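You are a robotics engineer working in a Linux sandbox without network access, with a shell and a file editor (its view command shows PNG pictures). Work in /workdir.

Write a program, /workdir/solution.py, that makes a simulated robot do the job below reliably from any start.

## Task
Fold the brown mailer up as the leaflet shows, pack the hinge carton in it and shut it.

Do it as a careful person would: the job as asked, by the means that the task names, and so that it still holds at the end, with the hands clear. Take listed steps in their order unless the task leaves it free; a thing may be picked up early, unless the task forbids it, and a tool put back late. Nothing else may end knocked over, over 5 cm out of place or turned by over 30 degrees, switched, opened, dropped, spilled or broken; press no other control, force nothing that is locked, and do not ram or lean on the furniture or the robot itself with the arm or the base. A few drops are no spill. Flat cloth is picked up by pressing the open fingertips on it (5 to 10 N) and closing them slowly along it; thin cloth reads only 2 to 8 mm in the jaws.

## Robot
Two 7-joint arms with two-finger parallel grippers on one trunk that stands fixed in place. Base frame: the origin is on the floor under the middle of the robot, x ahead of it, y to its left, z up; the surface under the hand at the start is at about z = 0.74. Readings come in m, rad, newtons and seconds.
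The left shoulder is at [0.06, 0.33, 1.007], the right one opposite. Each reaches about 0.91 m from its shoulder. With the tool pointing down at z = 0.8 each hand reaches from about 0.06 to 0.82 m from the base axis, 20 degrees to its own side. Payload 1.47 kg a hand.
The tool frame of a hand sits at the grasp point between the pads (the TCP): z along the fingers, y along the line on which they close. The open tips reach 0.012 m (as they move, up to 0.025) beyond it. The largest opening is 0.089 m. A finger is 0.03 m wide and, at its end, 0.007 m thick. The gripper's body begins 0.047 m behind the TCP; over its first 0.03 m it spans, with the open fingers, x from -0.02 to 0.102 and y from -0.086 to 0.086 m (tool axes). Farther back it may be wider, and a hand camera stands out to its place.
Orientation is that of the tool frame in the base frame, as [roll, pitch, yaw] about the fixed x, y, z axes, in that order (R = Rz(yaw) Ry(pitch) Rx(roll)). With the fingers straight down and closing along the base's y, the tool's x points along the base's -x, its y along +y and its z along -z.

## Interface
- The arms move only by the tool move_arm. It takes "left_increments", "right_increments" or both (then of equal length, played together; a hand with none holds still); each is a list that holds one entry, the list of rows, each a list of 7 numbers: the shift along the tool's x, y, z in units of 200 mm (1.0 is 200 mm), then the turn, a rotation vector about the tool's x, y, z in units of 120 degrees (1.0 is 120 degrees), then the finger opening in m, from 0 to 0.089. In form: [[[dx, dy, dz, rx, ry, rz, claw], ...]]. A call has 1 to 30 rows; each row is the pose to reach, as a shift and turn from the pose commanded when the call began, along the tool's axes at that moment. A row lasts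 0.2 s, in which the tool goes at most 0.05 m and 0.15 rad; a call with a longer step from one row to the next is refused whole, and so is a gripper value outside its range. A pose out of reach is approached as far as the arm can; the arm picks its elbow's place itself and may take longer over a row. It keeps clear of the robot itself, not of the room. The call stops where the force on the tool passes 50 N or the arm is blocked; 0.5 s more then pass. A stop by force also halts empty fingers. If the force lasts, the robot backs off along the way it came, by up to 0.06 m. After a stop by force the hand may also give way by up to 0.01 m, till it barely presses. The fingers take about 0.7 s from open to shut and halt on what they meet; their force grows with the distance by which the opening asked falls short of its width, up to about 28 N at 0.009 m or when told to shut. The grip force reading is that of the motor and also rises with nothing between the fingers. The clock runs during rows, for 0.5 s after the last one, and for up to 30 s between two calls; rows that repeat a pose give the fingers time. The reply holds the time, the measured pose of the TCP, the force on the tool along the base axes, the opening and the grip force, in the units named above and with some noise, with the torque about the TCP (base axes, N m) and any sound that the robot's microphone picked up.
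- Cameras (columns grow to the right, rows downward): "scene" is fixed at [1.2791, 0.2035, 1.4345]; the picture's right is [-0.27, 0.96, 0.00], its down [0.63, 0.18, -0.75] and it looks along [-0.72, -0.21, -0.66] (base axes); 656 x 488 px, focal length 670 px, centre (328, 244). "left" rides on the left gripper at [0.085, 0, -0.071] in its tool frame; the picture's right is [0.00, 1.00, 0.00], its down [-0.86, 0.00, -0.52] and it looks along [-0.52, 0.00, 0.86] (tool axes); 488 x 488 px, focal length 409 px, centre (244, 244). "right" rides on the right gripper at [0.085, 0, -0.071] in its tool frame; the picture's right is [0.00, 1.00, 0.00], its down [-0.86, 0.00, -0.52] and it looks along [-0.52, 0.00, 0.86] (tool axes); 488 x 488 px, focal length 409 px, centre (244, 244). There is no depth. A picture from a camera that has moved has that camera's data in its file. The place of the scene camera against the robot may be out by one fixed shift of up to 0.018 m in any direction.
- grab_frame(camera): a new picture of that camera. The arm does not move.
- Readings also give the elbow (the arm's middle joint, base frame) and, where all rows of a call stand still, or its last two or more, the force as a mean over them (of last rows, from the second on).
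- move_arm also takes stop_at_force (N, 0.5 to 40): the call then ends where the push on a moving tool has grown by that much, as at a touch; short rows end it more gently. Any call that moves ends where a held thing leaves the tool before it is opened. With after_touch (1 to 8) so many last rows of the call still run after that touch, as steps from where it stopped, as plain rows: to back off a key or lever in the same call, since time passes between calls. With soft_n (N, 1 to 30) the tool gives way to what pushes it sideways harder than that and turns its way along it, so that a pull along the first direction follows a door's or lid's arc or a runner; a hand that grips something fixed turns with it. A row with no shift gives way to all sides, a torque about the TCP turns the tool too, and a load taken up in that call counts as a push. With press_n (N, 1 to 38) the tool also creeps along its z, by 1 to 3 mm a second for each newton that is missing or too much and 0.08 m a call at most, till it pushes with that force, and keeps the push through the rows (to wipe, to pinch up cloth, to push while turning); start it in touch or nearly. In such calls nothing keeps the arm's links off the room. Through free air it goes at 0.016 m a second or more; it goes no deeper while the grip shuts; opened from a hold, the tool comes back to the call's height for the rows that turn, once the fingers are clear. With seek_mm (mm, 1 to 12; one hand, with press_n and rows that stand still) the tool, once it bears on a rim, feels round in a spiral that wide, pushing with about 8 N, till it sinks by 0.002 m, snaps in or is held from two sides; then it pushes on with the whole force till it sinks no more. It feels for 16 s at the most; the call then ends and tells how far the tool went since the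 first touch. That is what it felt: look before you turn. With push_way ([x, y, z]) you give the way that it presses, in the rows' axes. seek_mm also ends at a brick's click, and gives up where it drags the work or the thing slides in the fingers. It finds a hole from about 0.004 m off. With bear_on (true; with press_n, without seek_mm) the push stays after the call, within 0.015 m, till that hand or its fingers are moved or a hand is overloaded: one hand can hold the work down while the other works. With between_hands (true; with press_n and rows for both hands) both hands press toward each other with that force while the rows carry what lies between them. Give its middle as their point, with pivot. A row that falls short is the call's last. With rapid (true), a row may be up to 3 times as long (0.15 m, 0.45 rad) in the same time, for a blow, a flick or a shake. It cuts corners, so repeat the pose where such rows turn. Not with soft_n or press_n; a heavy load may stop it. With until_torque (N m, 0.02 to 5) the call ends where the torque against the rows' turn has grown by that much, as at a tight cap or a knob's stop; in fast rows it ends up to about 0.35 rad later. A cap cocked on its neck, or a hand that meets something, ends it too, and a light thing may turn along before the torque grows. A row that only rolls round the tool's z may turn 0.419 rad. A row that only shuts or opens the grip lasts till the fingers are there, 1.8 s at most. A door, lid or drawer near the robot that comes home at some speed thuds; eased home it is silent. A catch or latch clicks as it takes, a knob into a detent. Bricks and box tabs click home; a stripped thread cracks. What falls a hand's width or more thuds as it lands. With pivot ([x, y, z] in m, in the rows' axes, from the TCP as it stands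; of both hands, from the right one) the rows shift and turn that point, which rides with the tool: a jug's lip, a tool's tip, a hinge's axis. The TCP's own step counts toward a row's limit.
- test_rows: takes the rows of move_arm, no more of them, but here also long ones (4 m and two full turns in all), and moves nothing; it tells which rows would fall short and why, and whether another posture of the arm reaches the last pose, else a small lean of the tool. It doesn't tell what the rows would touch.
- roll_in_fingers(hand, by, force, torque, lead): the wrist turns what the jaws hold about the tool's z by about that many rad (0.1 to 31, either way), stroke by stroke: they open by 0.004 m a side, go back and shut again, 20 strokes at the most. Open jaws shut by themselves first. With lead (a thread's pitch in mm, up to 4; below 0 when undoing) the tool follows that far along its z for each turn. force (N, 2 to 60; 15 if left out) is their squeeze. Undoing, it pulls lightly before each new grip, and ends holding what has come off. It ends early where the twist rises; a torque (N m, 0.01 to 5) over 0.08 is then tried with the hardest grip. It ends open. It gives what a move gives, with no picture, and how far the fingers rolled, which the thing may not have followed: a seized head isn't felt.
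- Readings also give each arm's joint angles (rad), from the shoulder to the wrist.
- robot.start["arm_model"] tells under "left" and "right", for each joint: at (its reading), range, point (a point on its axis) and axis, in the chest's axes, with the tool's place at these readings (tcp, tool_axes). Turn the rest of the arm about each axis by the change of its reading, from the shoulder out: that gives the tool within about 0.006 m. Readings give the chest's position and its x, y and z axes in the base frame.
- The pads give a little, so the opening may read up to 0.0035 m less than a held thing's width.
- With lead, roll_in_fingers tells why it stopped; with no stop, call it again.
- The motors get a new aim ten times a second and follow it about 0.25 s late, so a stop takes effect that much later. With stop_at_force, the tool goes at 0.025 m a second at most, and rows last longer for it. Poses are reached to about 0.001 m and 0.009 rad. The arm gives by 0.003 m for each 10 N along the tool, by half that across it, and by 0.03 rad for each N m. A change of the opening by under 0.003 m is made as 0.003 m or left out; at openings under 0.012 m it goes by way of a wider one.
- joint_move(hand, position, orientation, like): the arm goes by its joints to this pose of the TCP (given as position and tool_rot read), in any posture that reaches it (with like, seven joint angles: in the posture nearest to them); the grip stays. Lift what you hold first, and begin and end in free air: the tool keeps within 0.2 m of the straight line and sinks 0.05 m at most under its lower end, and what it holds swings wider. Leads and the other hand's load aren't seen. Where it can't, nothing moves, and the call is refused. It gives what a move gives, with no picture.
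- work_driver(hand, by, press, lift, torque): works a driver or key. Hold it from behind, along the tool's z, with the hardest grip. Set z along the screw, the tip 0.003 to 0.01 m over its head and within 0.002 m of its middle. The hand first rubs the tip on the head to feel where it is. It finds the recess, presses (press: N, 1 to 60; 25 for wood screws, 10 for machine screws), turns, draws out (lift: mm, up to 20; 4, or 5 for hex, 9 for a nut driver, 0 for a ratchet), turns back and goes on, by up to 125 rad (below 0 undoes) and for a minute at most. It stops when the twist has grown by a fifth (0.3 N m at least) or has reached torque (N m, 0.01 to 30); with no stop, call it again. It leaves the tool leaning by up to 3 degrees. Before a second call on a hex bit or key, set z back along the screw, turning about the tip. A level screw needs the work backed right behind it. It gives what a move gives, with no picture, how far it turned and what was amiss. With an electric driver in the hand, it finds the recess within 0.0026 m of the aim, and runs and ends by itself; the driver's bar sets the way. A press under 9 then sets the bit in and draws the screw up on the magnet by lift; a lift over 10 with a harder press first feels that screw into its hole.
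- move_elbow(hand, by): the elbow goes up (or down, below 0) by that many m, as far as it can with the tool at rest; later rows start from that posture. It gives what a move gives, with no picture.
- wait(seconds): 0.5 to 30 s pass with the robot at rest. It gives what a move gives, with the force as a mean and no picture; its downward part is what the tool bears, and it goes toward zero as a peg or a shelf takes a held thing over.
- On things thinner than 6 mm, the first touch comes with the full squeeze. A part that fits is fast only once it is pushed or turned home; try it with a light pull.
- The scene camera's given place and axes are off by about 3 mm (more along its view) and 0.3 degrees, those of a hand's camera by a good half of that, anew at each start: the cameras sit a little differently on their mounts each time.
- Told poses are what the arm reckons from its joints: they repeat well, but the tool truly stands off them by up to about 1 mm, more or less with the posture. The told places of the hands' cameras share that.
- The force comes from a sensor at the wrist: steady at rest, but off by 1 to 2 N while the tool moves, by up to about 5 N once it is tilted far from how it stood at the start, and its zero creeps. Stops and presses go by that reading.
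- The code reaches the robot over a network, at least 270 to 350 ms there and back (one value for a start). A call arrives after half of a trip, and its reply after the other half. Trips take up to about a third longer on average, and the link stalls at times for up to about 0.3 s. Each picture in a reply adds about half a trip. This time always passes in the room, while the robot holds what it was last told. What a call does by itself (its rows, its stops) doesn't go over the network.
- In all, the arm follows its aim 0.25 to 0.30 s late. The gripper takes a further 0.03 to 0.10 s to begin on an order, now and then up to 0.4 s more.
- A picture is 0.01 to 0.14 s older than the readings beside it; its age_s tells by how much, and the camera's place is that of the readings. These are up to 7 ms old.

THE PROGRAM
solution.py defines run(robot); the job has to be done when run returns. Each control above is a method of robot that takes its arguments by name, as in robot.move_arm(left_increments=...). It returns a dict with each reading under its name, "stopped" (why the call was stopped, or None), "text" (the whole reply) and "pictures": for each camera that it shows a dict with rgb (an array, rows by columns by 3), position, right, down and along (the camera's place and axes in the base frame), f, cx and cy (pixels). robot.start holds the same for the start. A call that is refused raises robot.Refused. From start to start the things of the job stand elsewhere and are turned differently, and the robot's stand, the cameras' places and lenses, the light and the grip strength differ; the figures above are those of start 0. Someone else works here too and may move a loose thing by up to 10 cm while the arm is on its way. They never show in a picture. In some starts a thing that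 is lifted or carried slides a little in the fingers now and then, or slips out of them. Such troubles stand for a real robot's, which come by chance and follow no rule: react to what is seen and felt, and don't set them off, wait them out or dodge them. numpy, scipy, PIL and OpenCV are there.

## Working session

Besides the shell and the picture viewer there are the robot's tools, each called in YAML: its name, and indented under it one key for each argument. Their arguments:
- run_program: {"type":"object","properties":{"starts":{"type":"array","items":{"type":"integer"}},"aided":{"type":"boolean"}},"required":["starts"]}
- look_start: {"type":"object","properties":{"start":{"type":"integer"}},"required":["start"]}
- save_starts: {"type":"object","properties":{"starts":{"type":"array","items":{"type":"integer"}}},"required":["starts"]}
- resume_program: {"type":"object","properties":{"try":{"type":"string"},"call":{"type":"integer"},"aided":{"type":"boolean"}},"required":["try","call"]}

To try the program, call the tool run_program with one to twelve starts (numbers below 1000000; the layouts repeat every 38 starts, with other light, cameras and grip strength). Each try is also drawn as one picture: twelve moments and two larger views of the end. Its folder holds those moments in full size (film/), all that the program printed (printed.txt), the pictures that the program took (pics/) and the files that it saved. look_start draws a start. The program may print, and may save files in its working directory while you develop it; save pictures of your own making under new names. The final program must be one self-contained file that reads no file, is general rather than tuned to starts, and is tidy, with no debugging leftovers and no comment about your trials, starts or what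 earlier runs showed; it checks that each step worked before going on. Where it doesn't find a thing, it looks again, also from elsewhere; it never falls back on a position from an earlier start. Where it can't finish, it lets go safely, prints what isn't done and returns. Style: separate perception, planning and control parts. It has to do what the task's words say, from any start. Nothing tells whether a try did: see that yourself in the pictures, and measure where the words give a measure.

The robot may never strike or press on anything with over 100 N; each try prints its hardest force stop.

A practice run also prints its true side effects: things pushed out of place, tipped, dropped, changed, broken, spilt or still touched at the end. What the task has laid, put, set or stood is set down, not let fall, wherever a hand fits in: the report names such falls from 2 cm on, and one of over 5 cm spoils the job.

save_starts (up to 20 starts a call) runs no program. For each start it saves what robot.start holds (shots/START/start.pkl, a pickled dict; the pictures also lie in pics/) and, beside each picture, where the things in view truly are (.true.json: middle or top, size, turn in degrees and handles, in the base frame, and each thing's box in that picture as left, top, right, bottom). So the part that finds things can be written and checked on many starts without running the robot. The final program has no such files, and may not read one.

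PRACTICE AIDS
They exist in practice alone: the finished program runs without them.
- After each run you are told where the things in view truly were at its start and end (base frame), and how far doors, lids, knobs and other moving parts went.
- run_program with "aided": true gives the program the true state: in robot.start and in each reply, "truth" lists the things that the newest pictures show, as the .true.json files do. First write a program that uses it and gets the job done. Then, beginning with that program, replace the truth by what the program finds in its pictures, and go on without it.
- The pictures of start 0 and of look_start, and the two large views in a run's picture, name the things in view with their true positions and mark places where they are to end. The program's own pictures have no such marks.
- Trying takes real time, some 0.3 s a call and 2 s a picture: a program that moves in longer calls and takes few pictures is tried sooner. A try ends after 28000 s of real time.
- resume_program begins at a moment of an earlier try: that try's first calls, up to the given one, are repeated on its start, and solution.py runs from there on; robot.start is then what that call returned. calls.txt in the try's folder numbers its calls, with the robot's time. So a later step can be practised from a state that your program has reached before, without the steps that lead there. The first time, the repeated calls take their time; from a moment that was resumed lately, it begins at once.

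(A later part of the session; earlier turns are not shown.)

```bash
cd /workdir && cat src/e_strokes.py src/f_planner.py
```

```text
# ----------------------------------------------------------------------------------------------
# Planning, first part: the strokes of the fingers, as stops in the mailer's frame.
# ----------------------------------------------------------------------------------------------

JAW = 45.0
TIP_CORNERS = np.array([(sx * (8 + 7 * cos(t)), sy * PAD, 7 * sin(t) - 7)
                        for sx in (1, -1) for sy in (1, -1) for t in steps(0, 90, 15)]
                       + [(sx * 8.5, sy * 13, -8) for sx in (1, -1) for sy in (1, -1)])


def leaning(toward, lean):
    """The z axis of a tool whose top leans toward a level direction."""
    return -cos(lean) * Z - sin(lean) * unit(toward)


def drawn_back(one, distance, opening=None):
    return one[0] @ shift(-distance * Z), one[1] if opening is None else opening


def raised(one, height, opening=None):
    return shift(height * Z) @ one[0], one[1] if opening is None else opening


def edge_at(point, way, lean, x, opening, offset):
    """Jaws that close along `way` and lean toward it; `offset` from their middle, the tip is at `point`."""
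    rotation = axes(leaning(way, lean), x)
    return stop(point, rotation[:, 2], x, opening, (0, np.sign(rotation[:, 1] @ way) * offset, 0))


def poke(point, normal, z, x):
    """Shut fingers that touch a face with this outward normal, their middle over `point`."""
    depth = -(TIP_CORNERS @ (axes(z, x).T @ normal)).min()
    return stop(point + depth * normal, z, x)


def pin(point, toward, lean, x):
    """Shut fingers just over a spot of flat card on which they are to lean."""
    return poke(np.array([*point, CARD + 1.5]), Z, leaning(toward, lean), x)


def wall_grip(end, lean, flip=1, place=32.0):
    """Jaws shut on the front wall, near one end and leaning away from the other."""
    return stop(np.array([end * place, HALF_WIDTH, 18]), leaning(end * X, lean), flip * end * X, CARD)[0], 0.0


def wall_entry(mailer, grip, opening):
    """Open jaws come down over the front wall, which may lean outward."""
    aside = shift(30 * cos(mailer.angles['front']) * Y)
    return [(aside @ drawn_back(grip, distance)[0], opening) for distance in (120, 48, 0)]


def front_blade(place, flip, y, z, lean=0.0):
    return edge_at(np.array([place, y, z]), Y, lean, flip * X, 0.0, -PAD)


def front_pry(place, flip, root, give, low):
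    """Lifts the edge of the front wall by friction, far enough that it stays off the table afterwards."""
    radius = WALL - give
    return ([front_blade(place, flip, root + radius * cos(angle), radius * sin(angle) + low)
             for angle in (*steps(0, 24, 2.5), *steps(29, 70, 5))]
            + [front_blade(place, flip, root + WALL * cos(angle) + gap, WALL * sin(angle))
               for angle, gap in ((60, 3), (45, 8), (30, 16))])


def front_stroke(place, flip, sway, root=HALF_WIDTH):
    """Slips under the raised edge of the front wall and pushes the wall well past upright."""
    def blade(out, up, lean):
        frame, opening = front_blade(place, flip, root + out, up, lean)
        return turn(Y, sway, (place, 0, up)) @ frame, opening

    def under(angle):
        return blade(44 * cos(angle), CARD / 2 + 44 * sin(angle), np.interp(angle, [15, 45], [30, 45]))

    entry = [blade(out, up, 30) for out, up in ((64, 26), (60, 9), (54, 8.5), (51, 8.5), (48, 8.5), (45.5, 8.5))]
    angles = (*steps(10, 50, 5), *steps(57, 146, 7), 146, 146, *steps(132, 62, 14))
    return entry + [under(angle) for angle in angles] + [raised(under(62), 90)]


def floor_tilt(grip):
    """Swings the floor up about the back wall's crease by the grip on the front wall."""
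    return [(turn(X, angle, (0, -HALF_WIDTH, CARD / 2)) @ turn(X, -0.29 * angle, (0, HALF_WIDTH, CARD / 2)) @ grip[0],
             grip[1]) for angle in steps(0, 76, 5)]


def back_hook(mailer, place, flip, angle, load=1.0, gap=0.0):
    """Open jaws over the end of the tuck, with the back wall at this angle."""
    lid = mailer.angles['lid'] + load * np.interp(angle - mailer.angles['back'], [0, 45], [0, 8])
    panel = mailer.copy({'back': angle, 'lid': lid, 'tuck': 0.27 * lid}).panel('tuck')
    end = apply(panel, (place, TUCK_END, 0))
    point = end - (1.4 + gap) * Y - 20 * Z if panel[1, 1] > 0 else end + 20 * panel[:3, 1] + Y
    return edge_at(point, -Y, 7, flip * X, JAW, JAW / 2)


def back_stroke(mailer, place, flip):
    """Hooks the end of the tuck and draws the back wall, with the lid on it, well past upright."""
    begin = mailer.angles['back']
    entry = back_hook(mailer, place, flip, begin, gap=20)
    leave = back_hook(mailer, place, flip, 72, 0, 12)
    return ([raised(entry, 70), entry]
            + [back_hook(mailer, place, flip, angle) for angle in (*steps(begin, 140, 5), 140)]
            + [back_hook(mailer, place, flip, angle, 0) for angle in steps(134, 72, 8)]
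            + [leave, raised(leave, 70)])


def ear_poke(mailer, wall, end, angle, gap=0.0):
    side = 1 if wall == 'front' else -1
    sway = np.interp(angle, [0, 20, 60, 90, 120, 157], [0, 14, 10, 2, -3, -6]) if wall == 'back' else 0
    panel = mailer.panel(wall, mailer.angles[wall] + sway)
    out, inward, up = end * X, panel[:3, 2], side * panel[:3, 1]
    along, normal = cos(angle) * out + sin(angle) * inward, sin(angle) * out - cos(angle) * inward
    if wall == 'back':
        marks = [0, 60, 90, 120, 157]
        z = -unit(Z + np.interp(angle, marks, [0.72, 0.72, 0.68, 0.5, 0.3]) * out
                  + np.interp(angle, marks, [-0.1, 0.3, 0.45, 0.48, 0.5]) * Y)
    else:
        z = -unit(up + np.interp(angle, [100, 157], [0.45, 0.3]) * out)
    point = (apply(panel, (end * EAR_HINGE, side * HALF_WIDTH, CARD / 2)) + 23 * up
             + np.interp(angle, [0, 90, 146], [33, 31, 33]) * along + (CARD / 2 + gap) * normal)
    return poke(point, normal, z, out)


def ear_stroke(mailer, wall, end, top=172):
    """Pushes an ear nearly flat against its wall, so that it springs back to square."""
    begin = max(0.0, mailer.angles[wall + ' ear', end] - 10)
    entry, leave = ear_poke(mailer, wall, end, begin, 8), ear_poke(mailer, wall, end, 75, 4)
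    there = [ear_poke(mailer, wall, end, angle) for angle in (*steps(begin, top, 8), top)]
    back = [ear_poke(mailer, wall, end, angle) for angle in steps(145, 85, 15)]
    return [drawn_back(entry, 110), entry] + there, back + [leave, drawn_back(leave, 110)]


def side_blade(end, place, out, up, lean=0.0):
    return edge_at(np.array([end * out, place, up]), end * X, lean, Y, 0.0, -PAD)


def side_under(end, angle, radius=94.0, root=HALF_LENGTH):
    return side_blade(end, 25, root + radius * cos(angle), radius * sin(angle),
                      np.interp(angle, [7, 22, 85, 98], [0, 36, 42, 35]))


def side_lift(end, root=HALF_LENGTH, give=3.0, low=0.0):
    """Lifts the edge of a side by friction, leans in under it and pushes the outer wall upright."""
    length = SIDE_END - HALF_LENGTH - give
    there = [raised(side_under(end, angle, np.interp(angle, [0, 7, 22, 30], [length, length - 0.6, 95, 94]), root),
                    low * cos(angle)) for angle in (*steps(0, 22, 1.25), *steps(25, 98, 4))]
    leave = side_under(end, 20, 122, root)
    return there, [side_under(end, angle, 94, root) for angle in steps(86, 22, 13)] + [leave, raised(leave, 90)]


def side_scoop(end):
    """Slips under a side that has been lifted before and pushes the outer wall upright again."""
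    entry = side_under(end, 18, 122)
    return [raised(entry, 90), entry] + [side_under(end, angle) for angle in steps(18, 98, 6)]


def side_roll(end, root=HALF_LENGTH):
    """Rolls the inner wall over with one finger, and ends with open jaws down on both sides of the double wall."""
    stroke, way = [], end * X
    course = ([(roll, 0) for roll in steps(24, 78, 6)] + [(78, share) for share in steps(0.3, 1, 0.14)]
              + [(roll, 1) for roll in steps(78, 135, 4)])
    for roll, share in course:
        top = min(roll - 12, 95)
        panel = Mailer(0, 0, 0, {('outer', end): 90, ('top', end): top, ('inner', end): roll - top}).panel(('inner', end))
        lean = np.interp(roll, [20, 78, 110, 135], [32, 0, 8, 0])
        point = apply(panel, (end * (INNER_HINGE + np.interp(roll, [20, 78, 100, 135], [38, 30, 32, 46])),
                              np.interp(roll, [20, 78], [25, 13]), 0))
        if roll < 90 + lean:
            point = point + PAD * (cos(lean) * way - sin(lean) * Z)
        opening = share * ((HALF_LENGTH + CARD / 2 - point @ way) / cos(lean) + np.interp(roll, [100, 135], [14, 2]))
        stroke.append(edge_at(point + (root - HALF_LENGTH) * way, way, lean, Y, opening, -opening / 2))
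    return stroke + [side_vice(end, stroke[-1][1], up) for up in (14, 10, 6.5)]


def side_vice(end, opening, up=6.5):
    return edge_at(np.array([end * (HALF_LENGTH + CARD / 2), 13, up]), end * X, 0, Y, opening, opening / 2)


def side_top(end, up):
    return stop(np.array([end * (HALF_LENGTH - 3.3), 10, up]), -Z, Y)


def notch_finger(end, angle, depth):
    """Shut fingers on the slanted edge of a back ear, with the back wall at this angle."""
    up, out = cos(angle) * -Y + sin(angle) * Z, sin(angle) * Y + cos(angle) * Z
    corner = (end * EAR_HINGE, -HALF_WIDTH, CARD / 2) + (48 - 0.53 * depth) * out + (41.5 - 0.85 * depth) * up
    return stop(corner, leaning(Y, 8), Y, 0.0, (-8, 0, -7))


def notch_stroke(mailer, end):
    """Draws the back wall upright by an ear, and ends in the notch between that ear and the front one."""
    begin = mailer.angles['back']
    above = notch_finger(end, begin, -8)
    return ([raised(above, 80), above] + [notch_finger(end, begin, depth) for depth in (-3, 0, 3)]
            + [notch_finger(end, angle, 6) for angle in steps(begin, 85, 3)])


def tuck_grip(mailer, end, angle, opening=0.0):
    """Jaws on the tuck from one side."""
    panel = mailer.panel('tuck', angle)
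    return stop(apply(panel, (end * 46, TUCK_HINGE - 29, CARD / 2)), -end * X, -panel[:3, 1], CARD)[0], opening


def tuck_stroke(mailer, end, top=112):
    """Comes at the tuck from the side, grips it, and rolls it about its crease."""
    begin = mailer.angles['tuck']
    around, leave = tuck_grip(mailer, end, begin, 50), tuck_grip(mailer, end, 52, 30)
    return ([drawn_back(around, 90), around] + [tuck_grip(mailer, end, begin, gap) for gap in (35, 20, 10, 0, 0)],
            [tuck_grip(mailer, end, angle) for angle in (*steps(begin, top, 7), top)],
            [tuck_grip(mailer, end, angle) for angle in steps(top, 52, 8)] + [leave] * 3 + [drawn_back(leave, 90)])


def wing_jaw(mailer, end, angle, rise, share=0.0, gap=0.0):
    """From the side, a finger on a wing; with a `share` of 1 the other finger is behind the lid."""
    panel = mailer.panel('lid')
    out, up, inward = end * X, -panel[:3, 1], panel[:3, 2]
    hinge = apply(panel, (end * WING_HINGE, LID_HINGE - 44, CARD / 2))
    point = (hinge + np.interp(angle, [0, 80, 172], [31, 30, 27]) * (cos(angle) * out + sin(angle) * inward)
             + (CARD / 2 + gap) * (sin(angle) * out - cos(angle) * inward) - PAD * (angle < 90) * inward)
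    opening = share * ((point - hinge) @ inward + CARD / 2 + np.interp(angle, [100, 130], [10, 0]))
    z = -cos(rise) * out - sin(rise) * up
    rotation = axes(z, up)
    corner = (8, np.sign(rotation[:, 1] @ inward) * opening / 2, -7) - 7 * rotation.T @ out
    return stop(point, z, up, opening, corner)


def wing_stroke(mailer, end, rise):
    """Pushes a wing round and pinches it nearly flat against the lid, so that it springs back to square."""
    begin = max(0.0, mailer.angles['wing', end] - 15)
    entry, leave = wing_jaw(mailer, end, begin, rise, 0, 10), wing_jaw(mailer, end, 75, rise, 1.15, 8)
    there = ([wing_jaw(mailer, end, angle, rise) for angle in steps(begin, 80, 8)]
             + [wing_jaw(mailer, end, 80, rise, share) for share in steps(0.2, 1, 0.2)]
             + [wing_jaw(mailer, end, angle, rise, 1) for angle in (*steps(89, 176, 8), 176)])
    back = [wing_jaw(mailer, end, angle, rise, 1.15) for angle in steps(160, 85, 12)]
    return [drawn_back(entry, 80), entry] + there, back + [leave, drawn_back(leave, 80)]


def carton_grip(carton, way, lean=0.0, back=0.0):
    """Jaws shut across a carton (base frame). They point along the level `way` as far as they lean."""
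    axis = carton.frame[:3, 0] * np.sign(carton.frame[:3, 0] @ way)
    tip = carton.frame[:3, 3] - back * axis + 11 * np.tan(np.radians(lean)) * way + (1 + lean / 20) * Z
    return stop(tip, leaning(-way, lean), way, CARTON[1])[0], 0.0


def carton_nudge(carton, way, angle):
    """Turns a carton toward the level `way` by a push next to its nearest corner. Gives the stops and the motion."""
    along, across = (-axis * np.sign(axis @ way) for axis in carton.frame[:3, :2].T)
    centre, sense = carton.frame[:3, 3], np.sign(np.cross(along, across)[2])
    rotation = axes(leaning(-way, 48), way)
    tip = TIP_CORNERS @ rotation.T
    motions = [turn(Z, sense * part, centre - 8 * along - 33 * across) for part in steps(0, angle, 4)]
    push = []
    for motion in motions:
        point = apply(motion, centre + CARTON[0] / 2 * along + 14 * across) - tip[np.argmin(tip @ motion[:3, :3] @ along)]
        push.append(stop(np.array([*point[:2], TABLE + 5 - tip[:, 2].min()]), rotation[:, 2], way))
    entry, = moved(shift(14 * along), push[:1])
    leave = drawn_back(push[-1], 25)
    return [raised(entry, 70), entry] + push + [leave, raised(leave, 55)], motions[-1]


def packing(flip):
    """Takes the carton over the front wall and onto the floor, tipped forward to keep the gripper off the lid."""
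    grip = stop((CARTON[2] / 2 + 1) * Z, -Z, flip * X, CARTON[1])[0]

    def held(y, z, tilt=15, opening=0.0):
        return shift((0, y, z)) @ turn(X, -tilt, (0, CARTON[1] / 2, 0)) @ grip, opening

    inside = ((22, 64), (8, 49), (-3, 26), (-3, 16))
    return ([held(135, 10, 0), held(120, 35, 8), held(100, 65), held(60, 65)] + [held(*spot) for spot in inside],
            [held(-3, CARD - 1)],
            [held(-3, CARD, 15, 59)] * 4 + [held(*spot, 15, 59) for spot in (*inside[::-1], (70, 70), (90, 130))])


def backstop(end, gap):
    """Shut fingers behind the back wall, leaning back and toward one end."""
    return poke(np.array([0, -HALF_WIDTH - CARD / 2 - 2 - gap, 38]), -Y, -unit((0.68 * end, -0.42, 0.6)), -Y)


def lid_vee(lid, tuck, flip, slack=0.0):
    """Jaws astride the tuck's crease: one fingertip is on the tuck and the other on the lid, or `slack` off it."""
    mailer = Mailer(0, 0, 0, {'back': 90, 'lid': lid, 'tuck': tuck})
    panel, lean = mailer.panel('lid'), np.interp(lid, [0, 66], [-24, 12])
    point = apply(mailer.panel('tuck'), (0, TUCK_HINGE - np.interp(lid, [0, 40, 66, 77], [29, 28, 23, 19]), 1.0))
    opening = (point - panel[:3, 3]) @ panel[:3, 2] / cos(lid - lean) + slack
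    return edge_at(point, Y, lean, flip * X, opening, opening / 2)


def lid_finger(lid, flip):
    """Open jaws with one fingertip on the lid, and the other clear of the front wall."""
    point = apply(Mailer(0, 0, 0, {'back': 90, 'lid': lid}).panel('lid'), (0, TUCK_HINGE + 44, 0))
    opening = np.interp(lid, [77, 80], [48, 72])
    return edge_at(point, Y, np.interp(lid, [77, 83], [12, 0]), flip * X, opening, -opening / 2)


def lid_stroke(mailer, flip):
    """Bends the tuck, swings the lid down with the tuck behind the front wall, and presses the lid flush."""
    def bent(lid):
        return np.interp(lid, [0, 25, 52, 66, 77], [100, 104, 127, 127, 115])

    begin, tuck = np.clip(mailer.angles['lid'], 0, 48), min(mailer.angles['tuck'], 70) - 10
    entry = [lid_vee(begin, angle, flip, np.interp(angle, [tuck, 92, 100], [22, 9, 4]))
             for angle in steps(tuck, bent(begin), 9)]
    return ([drawn_back(entry[0], 70)] + entry + [lid_vee(lid, bent(lid), flip, -1) for lid in steps(begin, 77, 3.5)],
            [lid_finger(lid, flip) for lid in (*steps(78, 83, 1), *steps(85, 93, 2))])


# ----------------------------------------------------------------------------------------------
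# Planning, second part: what the arms can reach and what they have to keep clear of.
# A rating of 1 or more means room enough, and one under 0 a collision.
# ----------------------------------------------------------------------------------------------

WORKER = {1: 'right', -1: 'left'}
END = {'right': 1, 'left': -1}
PACKER = 'left'
GRIPPER = len(gripper_balls(np.eye(4), 0))


def gap_between(balls, others):
    distances = np.linalg.norm(balls[:, None, :3] - others[None, :, :3], axis=2)
    return (distances - balls[:, 3:] - others[:, 3]).min()


def card_balls(mailer, names=PANELS):
    rims = [np.linspace(rim, np.roll(rim, 1, axis=0), 4, endpoint=False).reshape(-1, 3)
            for rim in map(mailer.outline, names)]
    points = np.vstack(rims)
    return np.column_stack([points, np.full(len(points), CARD)])


def thinned(stops):
    """The stops that differ enough to be worth a check."""
    kept = [stops[0]]
    for one in stops[1:-1]:
        step = inverse(kept[-1][0]) @ one[0]
        if np.linalg.norm(step[:3, 3]) > 30 or np.trace(step[:3, :3]) < 1 + 2 * cos(9):
            kept.append(one)
    return kept + stops[1:][-1:]


def rated(options, rate):
    """The first option with room enough, or else the one with the most room, after its rating."""
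    found = -np.inf, None
    for option in options:
        found = max(found, (rate(option), option), key=lambda pair: pair[0])
        if found[0] >= 1:
            break
    return found


def best(options, rate):
    rating, option = rated(options, rate)
    if rating < 0:
        raise Trouble('there is no room for the arms')
    return option


class Planner:
    def __init__(self, arms):
        self.arms, self.things = arms, {}

    def room(self, balls, ignore=()):
        """The least gap between balls and the things on the table."""
        balls = balls.reshape(-1, 4)
        return min([(block.distance(balls[:, :3]) - balls[:, 3]).min()
                    for name, block in self.things.items() if name not in ignore], default=np.inf)

    def sweep(self, hand, stops, onward=False, ignore=()):
        """Rates one arm on its way along stops, and gives the balls that it fills at each and its first joints."""
        kinematics, stops = self.arms.kinematics[hand], thinned(stops)
        frames, found = [frame for frame, _ in stops], (-np.inf, None, None)
        for swivel in (0.0, -0.5, 0.5, -1.0, 1.0):
            track = kinematics.follow(self.arms.joints(hand), frames) if onward else kinematics.track(frames, swivel)
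            if track is None:
                break
            bodies = np.array([kinematics.body(joints, opening) for joints, (_, opening) in zip(track, stops)])
            lowest = (bodies[:, 4:, 2] - bodies[:, 4:, 3]).min() - TABLE
            fixed = min(kinematics.slack(track) / 20, (lowest + 2) / 6, self.room(bodies[:, :GRIPPER], ignore) / 20)
            links = self.room(bodies[:, GRIPPER:], ignore) / 25
            rating = min(fixed, links, (kinematics.margin(track) - 0.07) / 0.18)
            if rating > found[0]:
                found = rating, bodies, track[0]
            if onward or rating >= min(1, fixed) or (swivel == 0 and links >= 1):
                break
        return found

    def rate(self, hand, stops, other=None, ignore=()):
        """Rates a stroke while the other arm fills the balls `other`."""
        rating, bodies, _ = self.sweep(hand, stops, ignore=ignore)
        if rating < 0 or other is None:
            return rating
        return min(rating, (gap_between(np.vstack(bodies), other) + 5) / 20)

    def rate_pair(self, hand, stops, resting):
        """Rates a stroke while the other hand stays at the last of the stops `resting`."""
        rating, bodies, _ = self.sweep(other_hand(hand), resting)
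        return rating if rating < 0 else min(rating, self.rate(hand, stops, bodies[-1]))

    @staticmethod
    def slide(mailer, station):
        """Places of the mailer on its way to a station: it goes away from the leaflet before it turns."""
        turning = wrap(station.yaw - mailer.yaw)
        way = np.hypot(station.x - mailer.x, station.y - mailer.y)
        places = []
        for share in steps(0, 1, 1 / max(2, way / 15, abs(turning) / 4)):
            along, about = min(1, share / 0.4), max(0, (share - 0.2) / 0.8)
            places.append(Mailer(mailer.x + along * (station.x - mailer.x), mailer.y + along * (station.y - mailer.y),
                                 mailer.yaw + about * turning, mailer.angles))
        return places

    def rate_slide(self, hand, grip, mailer, station, before=(), then=()):
        """Rates sliding the mailer to a station by a grip, and gives the balls that the arm fills last."""
        places = self.slide(mailer, station)
        stops = [(place.frame @ grip[0], grip[1]) for place in places]
        rating, bodies, _ = self.sweep(hand, moved(mailer.frame, before) + stops + moved(station.frame, then), not before)
        if rating < 0:
            return rating, None
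        gaps = [self.room(card_balls(place)) for place in places[::2] + [station]]
        return min(rating, gaps[-1] / 15, 1 + (min(gaps) - min(gaps[0] - 2, 15)) / 15), bodies[-1]

    def wall_hold(self, hand, mailer, opening):
        """The best grip on the front wall: clear of the other arm, and with the camera clear of the side."""
        end = END[hand]
        side = card_balls(mailer, [(name, end) for name in ('outer', 'top', 'inner')])

        def rate(grip):
            stops = moved(mailer.frame, wall_entry(mailer, grip, opening))
            return min(self.rate(hand, stops, self.arms.body(other_hand(hand))),
                       gap_between(gripper_balls(*stops[-1])[6:], side) / 10)

        return best([wall_grip(end, lean, 1, place) for lean, place in ((25, 32), (8, 24), (8, 32))], rate)

    def outlook(self, hand, views, coming=()):
        """The best of some viewpoints, clear of the other arm and of its coming stops."""
        other = self.sweep(other_hand(hand), coming, ignore=('carton',))[1] if coming else self.arms.body(other_hand(hand))
        return best(views, lambda one: self.rate(hand, [one], other.reshape(-1, 4)))

    def post(self, hand, mailer, coming=()):
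        """Where a hand watches its side of the mailer from."""
        end = END[hand]
        places = ((180, 270, 60), (200, 300, 20), (150, 320, 0), (220, 300, -60), (100, 340, 0), (260, 340, 40), (260, 340, 140))
        return self.outlook(hand, [viewpoint(mailer.frame[:3, 3], -90 * end, out, up, -end * back)
                                   for out, up, back in places], coming)

    def stations(self, mailer, here=True):
        """Places for the mailer clear of the leaflet, with its lid toward the robot; the likeliest first."""
        if here:
            yield mailer
        y = self.things['leaflet'].frame[1, 3] + 372
        offsets = [(dx, dy, turning) for dx in (0, -40, 40) for dy in (0, 20) for turning in (0, -15, 15, -30, 30)]
        for dx, dy, turning in sorted(offsets, key=lambda one: abs(one[0]) / 35 + one[1] / 11 + abs(one[2]) / 15):
            yield Mailer(480 + dx, y + dy, -90 + turning, mailer.angles)

    def rate_carton(self, hand, stops, mailer):
        """Rates a stroke at the carton, which has to keep clear of the mailer."""
        others = np.vstack([self.arms.body(other_hand(hand)), card_balls(mailer)])
        return self.rate(hand, rows_through(stops[0], stops[1:]), others, ('carton',))

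    def rate_carry(self, hand, carton, stops, mailer):
        """Rates taking the carton along stops, the first of which grips it."""
        held = inverse(stops[0][0]) @ carton.frame
        centres = np.vstack([apply(frame @ held, (-25 * X, 25 * X)) for frame, _ in rows_through(stops[0], stops[1:])])
        balls = np.column_stack([centres, np.full(len(centres), 33)])
        gaps = [min(self.room(pair, ('carton',)), gap_between(pair, card_balls(mailer))) for pair in balls.reshape(-1, 2, 4)]
        return min(1 + (min(gaps) - min(gaps[0] - 3, 20)) / 20,
                   self.rate_carton(hand, [raised(stops[0], 60, WIDE), *stops], mailer))

    def far_grip(self, carton, mailer):
        """The rating, hand and stop of the best grip with a leaning tool. The jaws may turn the carton a little."""
        def grips():
            for skew, lean, back in ((0, 0, 8), (0, 22, 8), (0, 35, 8), (12, 35, 15), (12, 47, 15), (12, 47, 28),
                                     (22, 35, 22), (22, 47, 22), (12, 56, 28)):
                for hand in HANDS:
                    straight = heading(carton.frame[:3, 3] - self.arms.kinematics[hand].shoulder)
                    off = wrap(heading(carton.frame[:3, 0]) - straight, 180)
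                    for sign in (1, -1) if skew else (1,):
                        yield hand, carton_grip(carton, bearing(straight + off - sign * np.sign(off) * skew), lean, back)

        return rated(grips(), lambda one: self.rate_carton(one[0], [raised(one[1], 60, WIDE), (one[1][0], WIDE)], mailer))

    def way_in(self, carton, mailer):
        """The rating of the best way to pack the carton from above, with its first stops and the flip of the hand."""
        def ways():
            for sign, flip in itertools.product((1, -1), (-1, 1)):
                grip = carton_grip(carton, sign * carton.frame[:3, 0])
                yield [grip, raised(grip, 8)] + moved(mailer.frame, sum(packing(flip)[:2], [])), flip

        def rate(way):
            stops, _ = way
            rating = self.rate(PACKER, rows_through(stops[0], stops[1:]), ignore=('carton',))
            return rating if rating < 0 else min(rating, self.rate_carry(PACKER, carton, stops[:3], mailer))

        return rated(ways(), rate)

    def fetch(self, carton, hand, grip, mailer):
        """Stops that bring the carton from a grip to a place in front of the mailer, from which it can be packed."""
        def ways():
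            side = -1 if hand == 'left' else 1
            for ahead, aside, yaw in itertools.product((205, 185, 235), (-20, 30, -70, 80), (45, 25, 65)):
                here = carton.frame[:3, 3]
                there = np.array([mailer.x + ahead, mailer.y + aside, here[2]])
                motion = shift(there - here) @ turn(Z, wrap(side * yaw - heading(grip[0][:3, 0])), here)
                last, = moved(motion, [grip])
                for detour in ([], moved(shift((there - here) * (0.2, 0.6, 0)), [grip])):
                    yield [grip] + moved(shift(7 * Z), [grip, *detour, last]) + [last], motion

        def rate(way):
            stops, motion = way
            rating = self.rate_carry(hand, carton, stops, mailer)
            return rating if rating < 0 else min(rating, self.way_in(Block(motion @ carton.frame, CARTON), mailer)[0])

        return best(ways(), rate)[0]

    def nudge(self, carton, mailer):
        """The rating, hand and stops of a push that turns the carton so that it can be gripped."""
        def pushes():
            for hand in sorted(HANDS, key=lambda hand: np.linalg.norm(carton.frame[:3, 3] - self.arms.kinematics[hand].shoulder)):
                way = bearing(heading(carton.frame[:3, 3] - self.arms.kinematics[hand].shoulder))
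                off = abs(wrap(heading(carton.frame[:3, 0]) - heading(way), 180))
                if off > 25:
                    yield hand, *carton_nudge(carton, way, min(45, off - 15))

        def rate(push):
            hand, stops, motion = push
            rating = self.rate_carton(hand, stops, mailer)
            return min(rating, max(0.1, self.far_grip(Block(motion @ carton.frame, CARTON), mailer)[0]))

        return rated(pushes(), rate)

    def route(self, hand, goal, mailer, ignore=()):
        """Joints by way of which an arm gets to the joints `goal` without touching anything."""
        kinematics, begin = self.arms.kinematics[hand], self.arms.joints(hand)
        others = np.vstack([self.arms.body(other_hand(hand)), card_balls(mailer)])

        def lifted(joints):
            tool = kinematics.forward(joints)[0]
            return kinematics.solve(shift(max(40, TABLE + 330 - tool[2, 3]) * Z) @ tool, joints)[0]

        def backed(joints):
            return kinematics.solve(kinematics.forward(joints)[0] @ shift(-110 * Z), joints)[0]

        def gaps(joints):
            body = kinematics.body(joints, self.arms.opening(hand))
            return [self.room(body, ignore), gap_between(body, others), (body[:, 2] - body[:, 3]).min() - TABLE]

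        needed = np.minimum(30, np.minimum(gaps(begin), gaps(goal)) - 3)

        def rate(route):
            along = [gaps(joints) for first, last in zip([begin, *route], route)
                     for joints in np.linspace(first, last, 4 + int(abs(last - first).max() / 0.15))]
            return 1 + ((np.min(along, axis=0) - needed) / np.maximum(needed, 10)).min()

        rest = kinematics.track([rest_pose(hand)])[0]
        routes = [[*out, *between, *into, goal] for out in ([], [lifted(begin)], [backed(begin)])
                  for between in ([], [rest]) for into in ([], [lifted(goal)], [backed(goal)])]
        return best(sorted(routes, key=len), rate)


def rest_pose(hand):
    return pose(axes(-Z, X), (400, 380 if hand == 'left' else -380, TABLE + 370))


def viewpoint(target, side, out, up, aside=0.0):
    """Open jaws from which the hand's camera sees a target from the bearing `side`."""
    way = bearing(side)
    lean = np.degrees(np.arctan2(out + 40, up + 90)) - 22
    return stop(target + out * way + aside * np.cross(Z, way) + up * Z, leaning(way, lean), way, WIDE)
```

```bash
cd /workdir && cat src/g_job.py
```

```text
# ----------------------------------------------------------------------------------------------
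# Control. With the lid toward the robot, each hand works on the end of the mailer on its side
# while the other holds the front wall.
# ----------------------------------------------------------------------------------------------

class Hands:
    """The moves that all steps share. Stops are in the mailer's frame unless said otherwise."""

    def __init__(self, arms, eyes):
        self.arms, self.eyes, self.planner = arms, eyes, Planner(arms)
        self.mailer = None
        self.holds = {}

    @property
    def holder(self):
        return next((hand for hand, hold in self.holds.items() if hold == 'wall'), None)

    @property
    def loose(self):
        return not {'wall', 'side', 'press'} & set(self.holds.values())

    @property
    def firm(self):
        """Whether the front wall is kept upright, by a hand or by a finished side."""
        return not self.loose or self.mailer.angles['inner', 1] > 70

    def placed(self, stops):
        return moved(self.mailer.frame, stops)

    def where(self, hand):
        return inverse(self.mailer.frame) @ self.arms.told[hand][0], self.arms.told[hand][1]

    def tip(self, hand):
        """Where the fingertips of a shut hand truly are."""
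        return apply(inverse(self.mailer.frame) @ self.arms.tool(hand), finger_reach(0) * Z)

    def push(self, hand):
        return self.mailer.frame[:3, :3].T @ self.arms.force(hand)

    def stroke(self, hand, stops, **options):
        self.arms.move(hand, self.placed(stops), **options)

    def creep(self, hand, stops, force=7):
        """Goes slowly along stops (base frame), and tells whether the fingers have run into something."""
        return bool(self.arms.play(hand, rows_through(self.arms.told[hand], stops, 5), stop_at_force=force))

    def travel(self, hand, stops, ignore=()):
        """Takes a free hand to the first of these stops (base frame) in a posture that suits them all."""
        goal = self.planner.sweep(hand, stops, ignore=ignore)[2]
        if goal is None:
            raise Trouble('the hand cannot get there')
        if abs(stops[0][1] - self.arms.told[hand][1]) > 3:
            self.arms.play(hand, [(self.arms.told[hand][0], stops[0][1])])
        if abs(self.arms.joints(hand) - goal).max() > 0.04:
            for joints in self.planner.route(hand, goal, self.mailer, ignore):
                self.arms.jump(hand, joints)

    def park(self, hand):
        if np.linalg.norm(self.arms.tool(hand)[:3, 3] - rest_pose(hand)[:3, 3]) > 20:
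            self.travel(hand, [(rest_pose(hand), self.arms.told[hand][1])])

    def view(self, hand, target, sides):
        """Aims the camera of a free hand at a point, from the first of these bearings that it can."""
        views = [viewpoint(target, side, out, up) for out, up in ((80, 310), (30, 340), (150, 360)) for side in sides]
        self.travel(hand, [self.planner.outlook(hand, views)])

    def watch(self, hand, coming=()):
        self.travel(hand, [self.planner.post(hand, self.mailer, coming)])

    def outlooks(self, still):
        """Takes the free hands from one place to the next from which they see the mailer."""
        free = [hand for hand in HANDS if hand not in self.holds]
        if still:
            yield
        for hand in free:
            self.watch(hand)
        yield
        for hand in free:
            self.view(hand, self.mailer.frame[:3, 3], [-END[hand] * side for side in (30, 60, 90)])
            yield

    def look(self, changes=None, still=False):
        """Finds the mailer anew. `changes` are the angles that the last stroke should have left."""
        if self.holder and self.arms.opening(self.holder) < 0.3:
            self.let_go(self.holder)
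        before, self.mailer = self.mailer, self.mailer.copy(changes)
        if self.holder:
            self.mailer = self.mailer.held_by(self.arms.tool(self.holder))
        for _ in self.outlooks(still):
            found = self.eyes.mailer(self.mailer, before, bool(self.holder))
            if found:
                self.mailer = found
                return
        self.mailer = before
        raise Trouble('the mailer is not to be seen')

    def check_place(self):
        """A mailer that no hand holds may have been moved."""
        planned = self.mailer
        self.look(still=True)
        if planned.offset(self.mailer) > 25:
            raise Trouble('the mailer has been moved')

    def reach(self, strokes):
        """Takes hands to the beginnings of their strokes (hand -> stops), and makes sure of the mailer's place."""
        def go():
            for hand, stops in placed.items():
                self.travel(hand, stops)

        placed = {hand: self.placed(stops) for hand, stops in strokes.items()}
        go()
        if self.loose:
            self.check_place()
            go()

    def bear_on(self, hand, spot, force):
        self.travel(hand, self.placed([raised(spot, 110), spot]))
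        self.holds[hand] = 'press'
        self.stroke(hand, [raised(spot, 110), raised(spot, 12), spot])
        self.arms.bear(hand, force)

    def let_go(self, hand):
        """Takes the load off a hand, opens it if it grips something, and draws it back."""
        hold, opening = self.holds.pop(hand, None), self.arms.opening(hand)
        if hold == 'carton' and opening > CARTON[1] - 5:
            self.creep(hand, [raised(self.arms.told[hand], -75)], 4)
        if hold in ('wall', 'side') or opening > self.arms.told[hand][1] + 1:
            opening = min(WIDE, opening + {'wall': 17 if self.firm else 29, 'side': 50}.get(hold, 12))
        here = self.arms.tool(hand), opening
        self.arms.move(hand, [here] * 3 + [drawn_back(here, 12), drawn_back(here, 120)])

    def clear_off(self):
        """Lets go of everything and takes both hands out of the way, the one that does not hold first."""
        for hand in sorted(HANDS, key=lambda hand: hand in self.holds):
            if hand in self.holds or self.arms.tool(hand)[2, 3] < TABLE + 220:
                self.let_go(hand)
        for hand in HANDS:
            self.park(hand)

    def take_hold(self, hand, grip, opening, then=()):
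        entry = wall_entry(self.mailer, grip, opening)
        self.reach({hand: entry + list(then)})
        self.stroke(hand, entry[:2])
        if self.creep(hand, self.placed(entry[2:])):
            raise Trouble('the fingers have run into something at the front wall')
        self.stroke(hand, [(grip[0], opening * share) for share in (0.7, 0.45, 0.2, 0, 0)])
        self.holds[hand] = 'wall'
        if not 0.3 < self.arms.opening(hand) < 5:
            raise Trouble('the front wall is not in the jaws')

    def hold_with(self, hand):
        """Has this hand hold the front wall, and the other let go."""
        other = other_hand(hand)
        if self.holds.get(hand) != 'wall':
            if hand in self.holds:
                self.let_go(hand)
            opening = 22 if self.holder or self.mailer.angles['inner', 1] > 70 else 44
            self.take_hold(hand, self.planner.wall_hold(hand, self.mailer, opening), opening)
        if other in self.holds:
            self.let_go(other)

    def slide_to(self, station):
        if station is not self.mailer:
            grip = self.where(self.holder)
            self.arms.move(self.holder, [(place.frame @ grip[0], 0.0) for place in self.planner.slide(self.mailer, station)])
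            self.mailer = station
            self.look()
            if not self.holder or station.offset(self.mailer) > 30:
                raise Trouble('the mailer has slipped in the fingers')

    def set_up(self, hand, strokes, then=lambda station: 1):
        """Has the other hand hold the mailer where this one has room for one of the strokes, and says for which."""
        holder = other_hand(hand)
        self.hold_with(holder)
        grip = self.where(holder)

        def rate(option):
            station, variant = option
            rating, body = self.planner.rate_slide(holder, grip, self.mailer, station)
            if rating >= 0:
                rating = min(rating, self.planner.rate(hand, moved(station.frame, strokes[variant]), body))
            return (rating if rating < 0 else min(rating, then(station))) * (1.3 if station is self.mailer else 1)

        station, variant = best(itertools.product(self.planner.stations(self.mailer), strokes), rate)
        if station is not self.mailer:
            self.park(hand)
            self.slide_to(station)
        return variant

    def feel_height(self, hand, stop_at, level):
        """Lowers a fingertip on what lies at about this level, and gives the height that it gets down to."""
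        self.stroke(hand, [stop_at(level + up) for up in (20, 8, 4, 0, -4)])
        return self.tip(hand)[2]

    def feel_edge(self, hand, stop_at, way, reach, force):
        """Presses a fingertip on an edge that lies about `reach` out along `way`.

        Gives how far out the edge truly lies, and by how much the two arms give under the force.
        """
        self.stroke(hand, [stop_at(reach + 9)], stride=4)
        free, holder = self.push(hand) @ way, self.tip(other_hand(hand))
        reach -= force / 2.2
        for _ in range(7):
            self.stroke(hand, [stop_at(reach)], stride=4)
            felt = self.push(hand) @ way - free
            if abs(felt - force) < 0.17 * force:
                lag = self.tip(hand) - apply(self.where(hand)[0], finger_reach(0) * Z)
                give = (lag + holder - self.tip(other_hand(hand))) @ way
                return reach + give, give
            reach -= np.clip((force - felt) / 1.8, -4, 5)
        raise Trouble('the edge of the card is not where it was seen')


class Job(Hands):
    """The steps of the leaflet, the packing and the shutting."""

    def survey(self):
        """Finds the things, and learns how the cameras sit from views of the flat blank."""
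        for hand in HANDS:
            frame = self.arms.told[hand][0]
            self.arms.move(hand, [(shift(max(0, TABLE + 380 - frame[2, 3]) * Z) @ frame, WIDE)])
        self.mailer, things = self.eyes.survey()
        self.planner.things = things

    def fold_front(self):
        """One hand pins the floor while the other lifts the front wall by its edge and folds it up."""
        def whole(sway, place, flip):
            return [front_blade(place, flip, 112, 110), front_blade(place, flip, 112, 0)] + front_stroke(place, flip, sway)

        sway, place, flip = best(itertools.product((0, -12, -22, 12), (30, -30), (1, -1)),
                                 lambda option: self.planner.rate('left', self.placed(whole(*option))))
        swept = np.vstack(self.planner.sweep('left', self.placed(whole(sway, place, flip)))[1])
        spots = [pin((place, -15), bearing(toward), lean, bearing(toward + roll))
                 for lean, rolls in ((20, (0, 90, -90)), (33, (90, -90)), (45, (90, -90)))
                 for toward in (-90, -125, -155) for roll in rolls]
        spot = best(spots, lambda one: self.planner.rate('right', self.placed([raised(one, 110), one]), swept))
        self.park('right')
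        self.reach({'left': whole(sway, place, flip), 'right': [raised(spot, 110), spot]})
        self.bear_on('right', spot, 26)
        blade, edge = functools.partial(front_blade, place, flip), HALF_WIDTH + WALL
        if self.mailer.angles['front'] < 14:
            low = self.feel_height('left', lambda up: blade(edge - 20, up), CARD) - CARD + 0.3
            self.stroke('left', [blade(edge - 20, 9), blade(edge + 9, 9)])
            edge, give = self.feel_edge('left', lambda out: blade(out, low), Y, edge, 14)
            self.stroke('left', front_pry(place, flip, edge - WALL, give, low))
        self.stroke('left', front_stroke(place, flip, sway, edge - WALL))
        self.let_go('right')
        self.look({'front': 73})

    def break_back(self):
        """Starts the back wall's crease: the wall is pinned and the floor swung up."""
        spots = [pin((55, -75), bearing(toward), 42, bearing(toward + roll)) for toward in (-30, -55) for roll in (-90, 90)]
        grips = [wall_grip(-1, lean, flip) for lean in (10, 30) for flip in (-1, 1)]

        def rate_spot(station, spot, body):
            return self.planner.rate('right', moved(station.frame, [raised(spot, 110), spot]), body)

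        def rate(option):
            station, grip = option
            rating, body = self.planner.rate_slide('left', grip, self.mailer, station, wall_entry(self.mailer, grip, 44),
                                                   floor_tilt(grip))
            return rating if rating < 0 else min(rating, rated(spots, lambda spot: rate_spot(station, spot, body))[0])

        station, grip = best(itertools.product(self.planner.stations(self.mailer, False), grips), rate)
        onward = [(place.frame @ grip[0], 0.0) for place in self.planner.slide(self.mailer, station)]
        self.park('right')
        self.take_hold('left', grip, 44, moved(inverse(self.mailer.frame), onward + moved(station.frame, floor_tilt(grip))))
        self.slide_to(station)
        tilt = floor_tilt(self.where('left'))
        body = self.planner.sweep('left', self.placed(tilt), True)[1][-1]
        self.bear_on('right', best(spots, lambda spot: rate_spot(self.mailer, spot, body)), 24)
        self.stroke('left', tilt + tilt[:5:-2] + [tilt[6]])
        self.let_go('right')
        self.stroke('left', tilt[5::-1])
        self.look({'back': 27})

    def fold_back(self):
        """One hand pins a side while the other draws the back wall up by the tuck."""
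        self.hold_with('left')
        grip, spot = self.where('left'), pin((122, 10), X, 45, Y)

        def rate(option):
            station, stroke = option
            rating, _ = self.planner.rate_slide('left', grip, self.mailer, station)
            return rating if rating < 0 else min(rating, self.planner.rate_pair(
                'left', moved(station.frame, stroke), moved(station.frame, [raised(spot, 110), spot])))

        strokes = [back_stroke(self.mailer, 35, flip) for flip in (-1, 1)]
        station, stroke = best(itertools.product(self.planner.stations(self.mailer), strokes), rate)
        self.slide_to(station)
        self.bear_on('right', spot, 18)
        self.let_go('left')
        self.reach({'left': stroke})
        self.stroke('left', stroke)
        self.look({'back': 64, 'front': 73})

    def fold_ear(self, wall, end):
        hand = WORKER[end]
        self.set_up(hand, {0: sum(ear_stroke(self.mailer, wall, end), [])})
        there, back = ear_stroke(self.mailer, wall, end)
        self.reach({hand: there + back})
        self.stroke(hand, there)
        self.stroke(hand, back)
        self.look({(wall + ' ear', end): 88} | ({'back': 50} if wall == 'back' else {}))

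    def lift_side(self, end):
        hand = WORKER[end]
        blade = functools.partial(side_blade, end, 25)
        whole = [blade(SIDE_END + 14, 90), *sum(side_lift(end), [])]
        self.set_up(hand, {0: whole})
        self.reach({hand: whole})
        low = self.feel_height(hand, lambda up: blade(SIDE_END + 14, up), 0) - 0.5
        edge, give = self.feel_edge(hand, lambda out: blade(out, low), end * X, SIDE_END, 6)
        for stroke in side_lift(end, edge - SIDE_END + HALF_LENGTH, give, low):
            self.stroke(hand, stroke)
        self.look({('outer', end): 42, ('top', end): 11})

    def hold_ears(self, end):
        """Keeps both long walls upright with one hand, so that the other is free for the first side."""
        def rate_rolls(station):
            return min(self.planner.rate_pair(WORKER[side], moved(station.frame, side_scoop(side) + side_roll(side)),
                                              moved(station.frame, [side_vice(-side, 9)])) for side in (1, -1))

        hand = WORKER[end]
        self.set_up(hand, {0: notch_stroke(self.mailer, end)}, rate_rolls)
        stroke = notch_stroke(self.mailer, end)
        self.reach({hand: stroke})
        free = self.push(hand)
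        self.stroke(hand, stroke)
        self.holds[hand] = 'press'
        for _ in range(2):
            step = np.clip((self.push(hand) - free - 20 * Z) / 2.2, -4, 4) * (0, 1, 1)
            self.stroke(hand, moved(shift(step), [self.where(hand)]))
        if (self.push(hand) - free)[2] < 10:
            raise Trouble('the fingers have missed the ears')
        self.let_go(other_hand(hand))

    def hold_side(self, end):
        """Has a hand hold its finished double wall, and the other let go."""
        hand = WORKER[end]
        if self.holds.get(hand) != 'side':
            entry = [side_vice(end, 36, 130), side_vice(end, 36)]
            self.reach({hand: entry})
            self.stroke(hand, entry)
            self.pinch_side(end)
        if other_hand(hand) in self.holds:
            self.let_go(other_hand(hand))

    def pinch_side(self, end):
        hand = WORKER[end]
        self.holds[hand] = 'side'
        for opening in (32, 26, 21, 17, 13, 9):
            self.stroke(hand, [side_vice(end, opening)])
        self.stroke(hand, [(side_vice(end, 9)[0], 0.0)] * 3)
        if not 7.5 < self.arms.opening(hand) < 11:
            raise Trouble('the double wall has not come together')

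    def roll_side(self, end):
        """Rolls a side over its ears and pinches it till its tab is in the slot. The hand keeps its hold."""
        hand = WORKER[end]
        if self.mailer.angles['outer', end] < 12:
            self.lift_side(end)
        if self.mailer.angles['inner', -end] > 70:
            self.hold_side(-end)
        else:
            self.hold_ears(-end)
        scoop, roll = side_scoop(end), side_roll(end)
        self.look({'back': 88, 'front': 90})
        self.reach({hand: scoop + roll})
        self.stroke(hand, scoop)
        self.stroke(hand, roll)
        self.pinch_side(end)
        self.mailer = self.mailer.copy({('outer', end): 90, ('top', end): 80, ('inner', end): 100})

    def seat_side(self, end):
        """Lets go of a double wall and presses it down flat."""
        hand = WORKER[end]
        if self.holds.get(hand) != 'side':
            self.hold_side(end)
        loose = side_vice(end, 9)[0], 60.0
        self.stroke(hand, [loose] * 4 + [raised(loose, 62)] + [side_top(end, 68)] * 4)
        del self.holds[hand]
        self.stroke(hand, [side_top(end, 56), side_top(end, 47.5)], stride=3)
        self.stroke(hand, [side_top(end, 60), side_top(end, 130)])
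        self.look({('outer', end): 90, ('top', end): 90, ('inner', end): 90})

    def fold_tuck(self):
        hand = WORKER[-1]
        entry, there, back = tuck_stroke(self.mailer, -1)
        self.set_up(hand, {0: entry + there + back})
        self.reach({hand: entry + there + back})
        self.stroke(hand, entry)
        if not 0.3 < self.arms.opening(hand) < 5:
            raise Trouble('the tuck is not in the jaws')
        self.stroke(hand, there)
        self.stroke(hand, back)
        self.look({'tuck': 55})

    def fold_wing(self, end):
        hand = WORKER[end]
        rise = self.set_up(hand, {rise: sum(wing_stroke(self.mailer, end, rise), []) for rise in (34, 45)})
        there, back = wing_stroke(self.mailer, end, rise)
        self.reach({hand: there + back})
        self.stroke(hand, there)
        self.stroke(hand, back)
        self.look({('wing', end): 94})

    def make_room(self, rate):
        """Frees both hands, with the mailer at a place that has a good rating."""
        if rate(self.mailer) < 0.5:
            self.set_up('right', {0: [(inverse(self.mailer.frame) @ rest_pose('right'), 0.0)]}, rate)
        for hand in list(self.holds):
            self.let_go(hand)

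    def find_carton(self, near=None):
        """Looks for the carton, if need be from several places."""
        targets = [] if near is None else [near.frame[:3, 3]]
        targets += [np.array([x, self.mailer.y + y, TABLE]) for x, y in ((800, -100), (self.mailer.x, 0), (650, -150))]
        for target in (None, *targets):
            if target is not None:
                self.park('right')
                self.view('left', target, (150, 180, 120))
            carton = self.eyes.carton(self.mailer)
            if carton:
                self.planner.things['carton'] = carton
                return carton
        raise Trouble('the carton is not to be seen')

    def come_to_carton(self, hand, carton, stops):
        """Takes a hand to the first of these stops (base frame) and gives the motion that the carton has made."""
        self.travel(hand, stops, ('carton',))
        seen = self.find_carton(carton)
        yaw = wrap(heading(seen.frame[:3, 0]) - heading(carton.frame[:3, 0]), 180)
        way = seen.frame[:3, 3] - carton.frame[:3, 3]
        if np.linalg.norm(way) + abs(yaw) > 25:
            return None
        return shift(way) @ turn(Z, yaw, carton.frame[:3, 3])

    def grip_carton(self, hand, carton, stops):
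        """Grips the carton at the first of these stops (base frame), unless it has been moved."""
        motion = self.come_to_carton(hand, carton, [raised(stops[0], 70, WIDE), *stops])
        if motion is None:
            return False
        grip, = moved(motion, stops[:1])
        self.arms.move(hand, [raised(grip, height, WIDE) for height in (70, 30)])
        if self.creep(hand, [(grip[0], WIDE)]):
            raise Trouble('the fingers have run into something at the carton')
        self.arms.move(hand, [(grip[0], opening) for opening in (78, 70, 62, 54, 0, 0)])
        if abs(self.arms.opening(hand) - CARTON[1]) > 5:
            raise Trouble('the carton is not in the jaws')
        self.holds[hand] = 'carton'
        self.arms.move(hand, [raised(grip, 8)], laden=True)
        return True

    def bring_nearer(self, carton):
        """Sets the carton down in front of the mailer or, if no grip can reach it, turns it."""
        for hand in HANDS:
            self.park(hand)
        rating, option = self.planner.far_grip(carton, self.mailer)
        better, push = self.planner.nudge(carton, self.mailer) if rating < 0.45 else (-np.inf, None)
        if max(rating, better) < 0:
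            raise Trouble('the carton is out of reach')
        if better > rating:
            hand, stops, _ = push
            motion = self.come_to_carton(hand, carton, stops)
            if motion is not None:
                self.arms.move(hand, moved(motion, stops))
            return
        hand, grip = option
        stops = self.planner.fetch(carton, hand, grip, self.mailer)
        if self.grip_carton(hand, carton, stops):
            self.arms.move(hand, stops[2:], stride=25, laden=True)
            del self.holds[hand]
            self.arms.move(hand, [(stops[-1][0], WIDE)] * 3 + [raised(stops[-1], 70, WIDE)])

    def packed(self):
        carton = self.planner.things.get('carton')
        return bool(carton) and all(abs(apply(inverse(self.mailer.frame), carton.frame[:3, 3])[:2]) < (40, 32))

    def pack(self):
        """Brings the carton within easy reach, grips it from above and sets it down in the mailer."""
        self.make_room(lambda station: self.planner.rate(PACKER, moved(station.frame, packing(-1)[0]), ignore=('carton',)))
        for _ in range(6):
            carton = self.find_carton()
            if self.packed():
                return
            rating, way = self.planner.way_in(carton, self.mailer)
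            if rating < 0.35:
                self.bring_nearer(carton)
                continue
            self.park(PACKER)
            self.watch(other_hand(PACKER), way[0])
            if self.grip_carton(PACKER, carton, way[0]):
                self.put_in(PACKER, way[1])
                self.find_carton()
                return

    def put_in(self, hand, flip):
        there, down, away = packing(flip)
        self.stroke(hand, there[:1], stride=25, laden=True)
        self.check_place()
        self.stroke(hand, there, stride=20, laden=True)
        self.creep(hand, self.placed(down), 5)
        del self.holds[hand]
        self.stroke(hand, moved(shift(self.where(hand)[0][:3, 3] - down[-1][0][:3, 3]), away))
        self.look()

    def shut(self):
        """One hand stands behind the mailer while the other shuts the lid."""
        def rate(option, station):
            end, flip = option
            return self.planner.rate_pair(WORKER[-end], moved(station.frame, sum(lid_stroke(self.mailer, flip), [])),
                                          moved(station.frame, [raised(backstop(end, 25), 70), backstop(end, 0)]))

        options = ((1, 1), (1, -1), (-1, -1), (-1, 1))
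        self.planner.things.pop('carton', None)
        self.make_room(lambda station: rated(options, lambda option: rate(option, station))[0])
        end, flip = best(options, lambda option: rate(option, self.mailer))
        stopper, hand = WORKER[end], WORKER[-end]
        swing, press = lid_stroke(self.mailer, flip)
        entry = [raised(backstop(end, 25), 70)] + [backstop(end, gap) for gap in (25, 8, 0)]
        self.park(hand)
        self.reach({stopper: entry, hand: swing + press})
        self.stroke(stopper, entry)
        self.holds[stopper] = 'stop'
        self.stroke(hand, swing)
        self.stroke(hand, press)
        self.stroke(hand, [raised(press[-1], 15), raised(press[-1], 150)])
        self.let_go(stopper)
        self.look({'lid': 89, 'tuck': 90})

    def steps(self):
        """Each step with its name and with the test that it has worked."""
        def beyond(name, angle):
            return lambda: self.mailer.angles[name] > angle

        step = functools.partial
        yield 'the front wall', self.fold_front, beyond('front', 55)
        yield "the back wall's crease", self.break_back, beyond('back', 17)
        yield 'the back wall', self.fold_back, beyond('back', 55)
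        for end in (1, -1):
            for wall in ('back', 'front'):
                yield f'a {wall} ear', step(self.fold_ear, wall, end), beyond((wall + ' ear', end), 72)
            yield 'an outer side wall', step(self.lift_side, end), beyond(('outer', end), 22)
        for end in (1, -1):
            yield 'an inner side wall', step(self.roll_side, end), beyond(('inner', end), 75)
        for end in (1, -1):
            yield 'a tab', step(self.seat_side, end), lambda end=end: (
                WORKER[end] not in self.holds and self.mailer.angles['inner', end] > 75)
        yield 'the tuck', self.fold_tuck, beyond('tuck', 35)
        for end in (-1, 1):
            yield 'a wing', step(self.fold_wing, end), beyond(('wing', end), 82)
        yield 'the packing of the carton', self.pack, self.packed
        yield 'the shutting of the lid', self.shut, lambda: min(self.mailer.angles['lid'], self.mailer.angles['tuck']) > 80

    def carry_out(self, name, step, done):
        """Tries a step till it has worked."""
        for _ in range(4):
            if done():
                return
            try:
                step()
            except Trouble as trouble:
                print(f'Trouble with {name}: {trouble}')
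                self.clear_off()
                self.look()
        if not done():
            raise Trouble(f'{name} has not worked')
```

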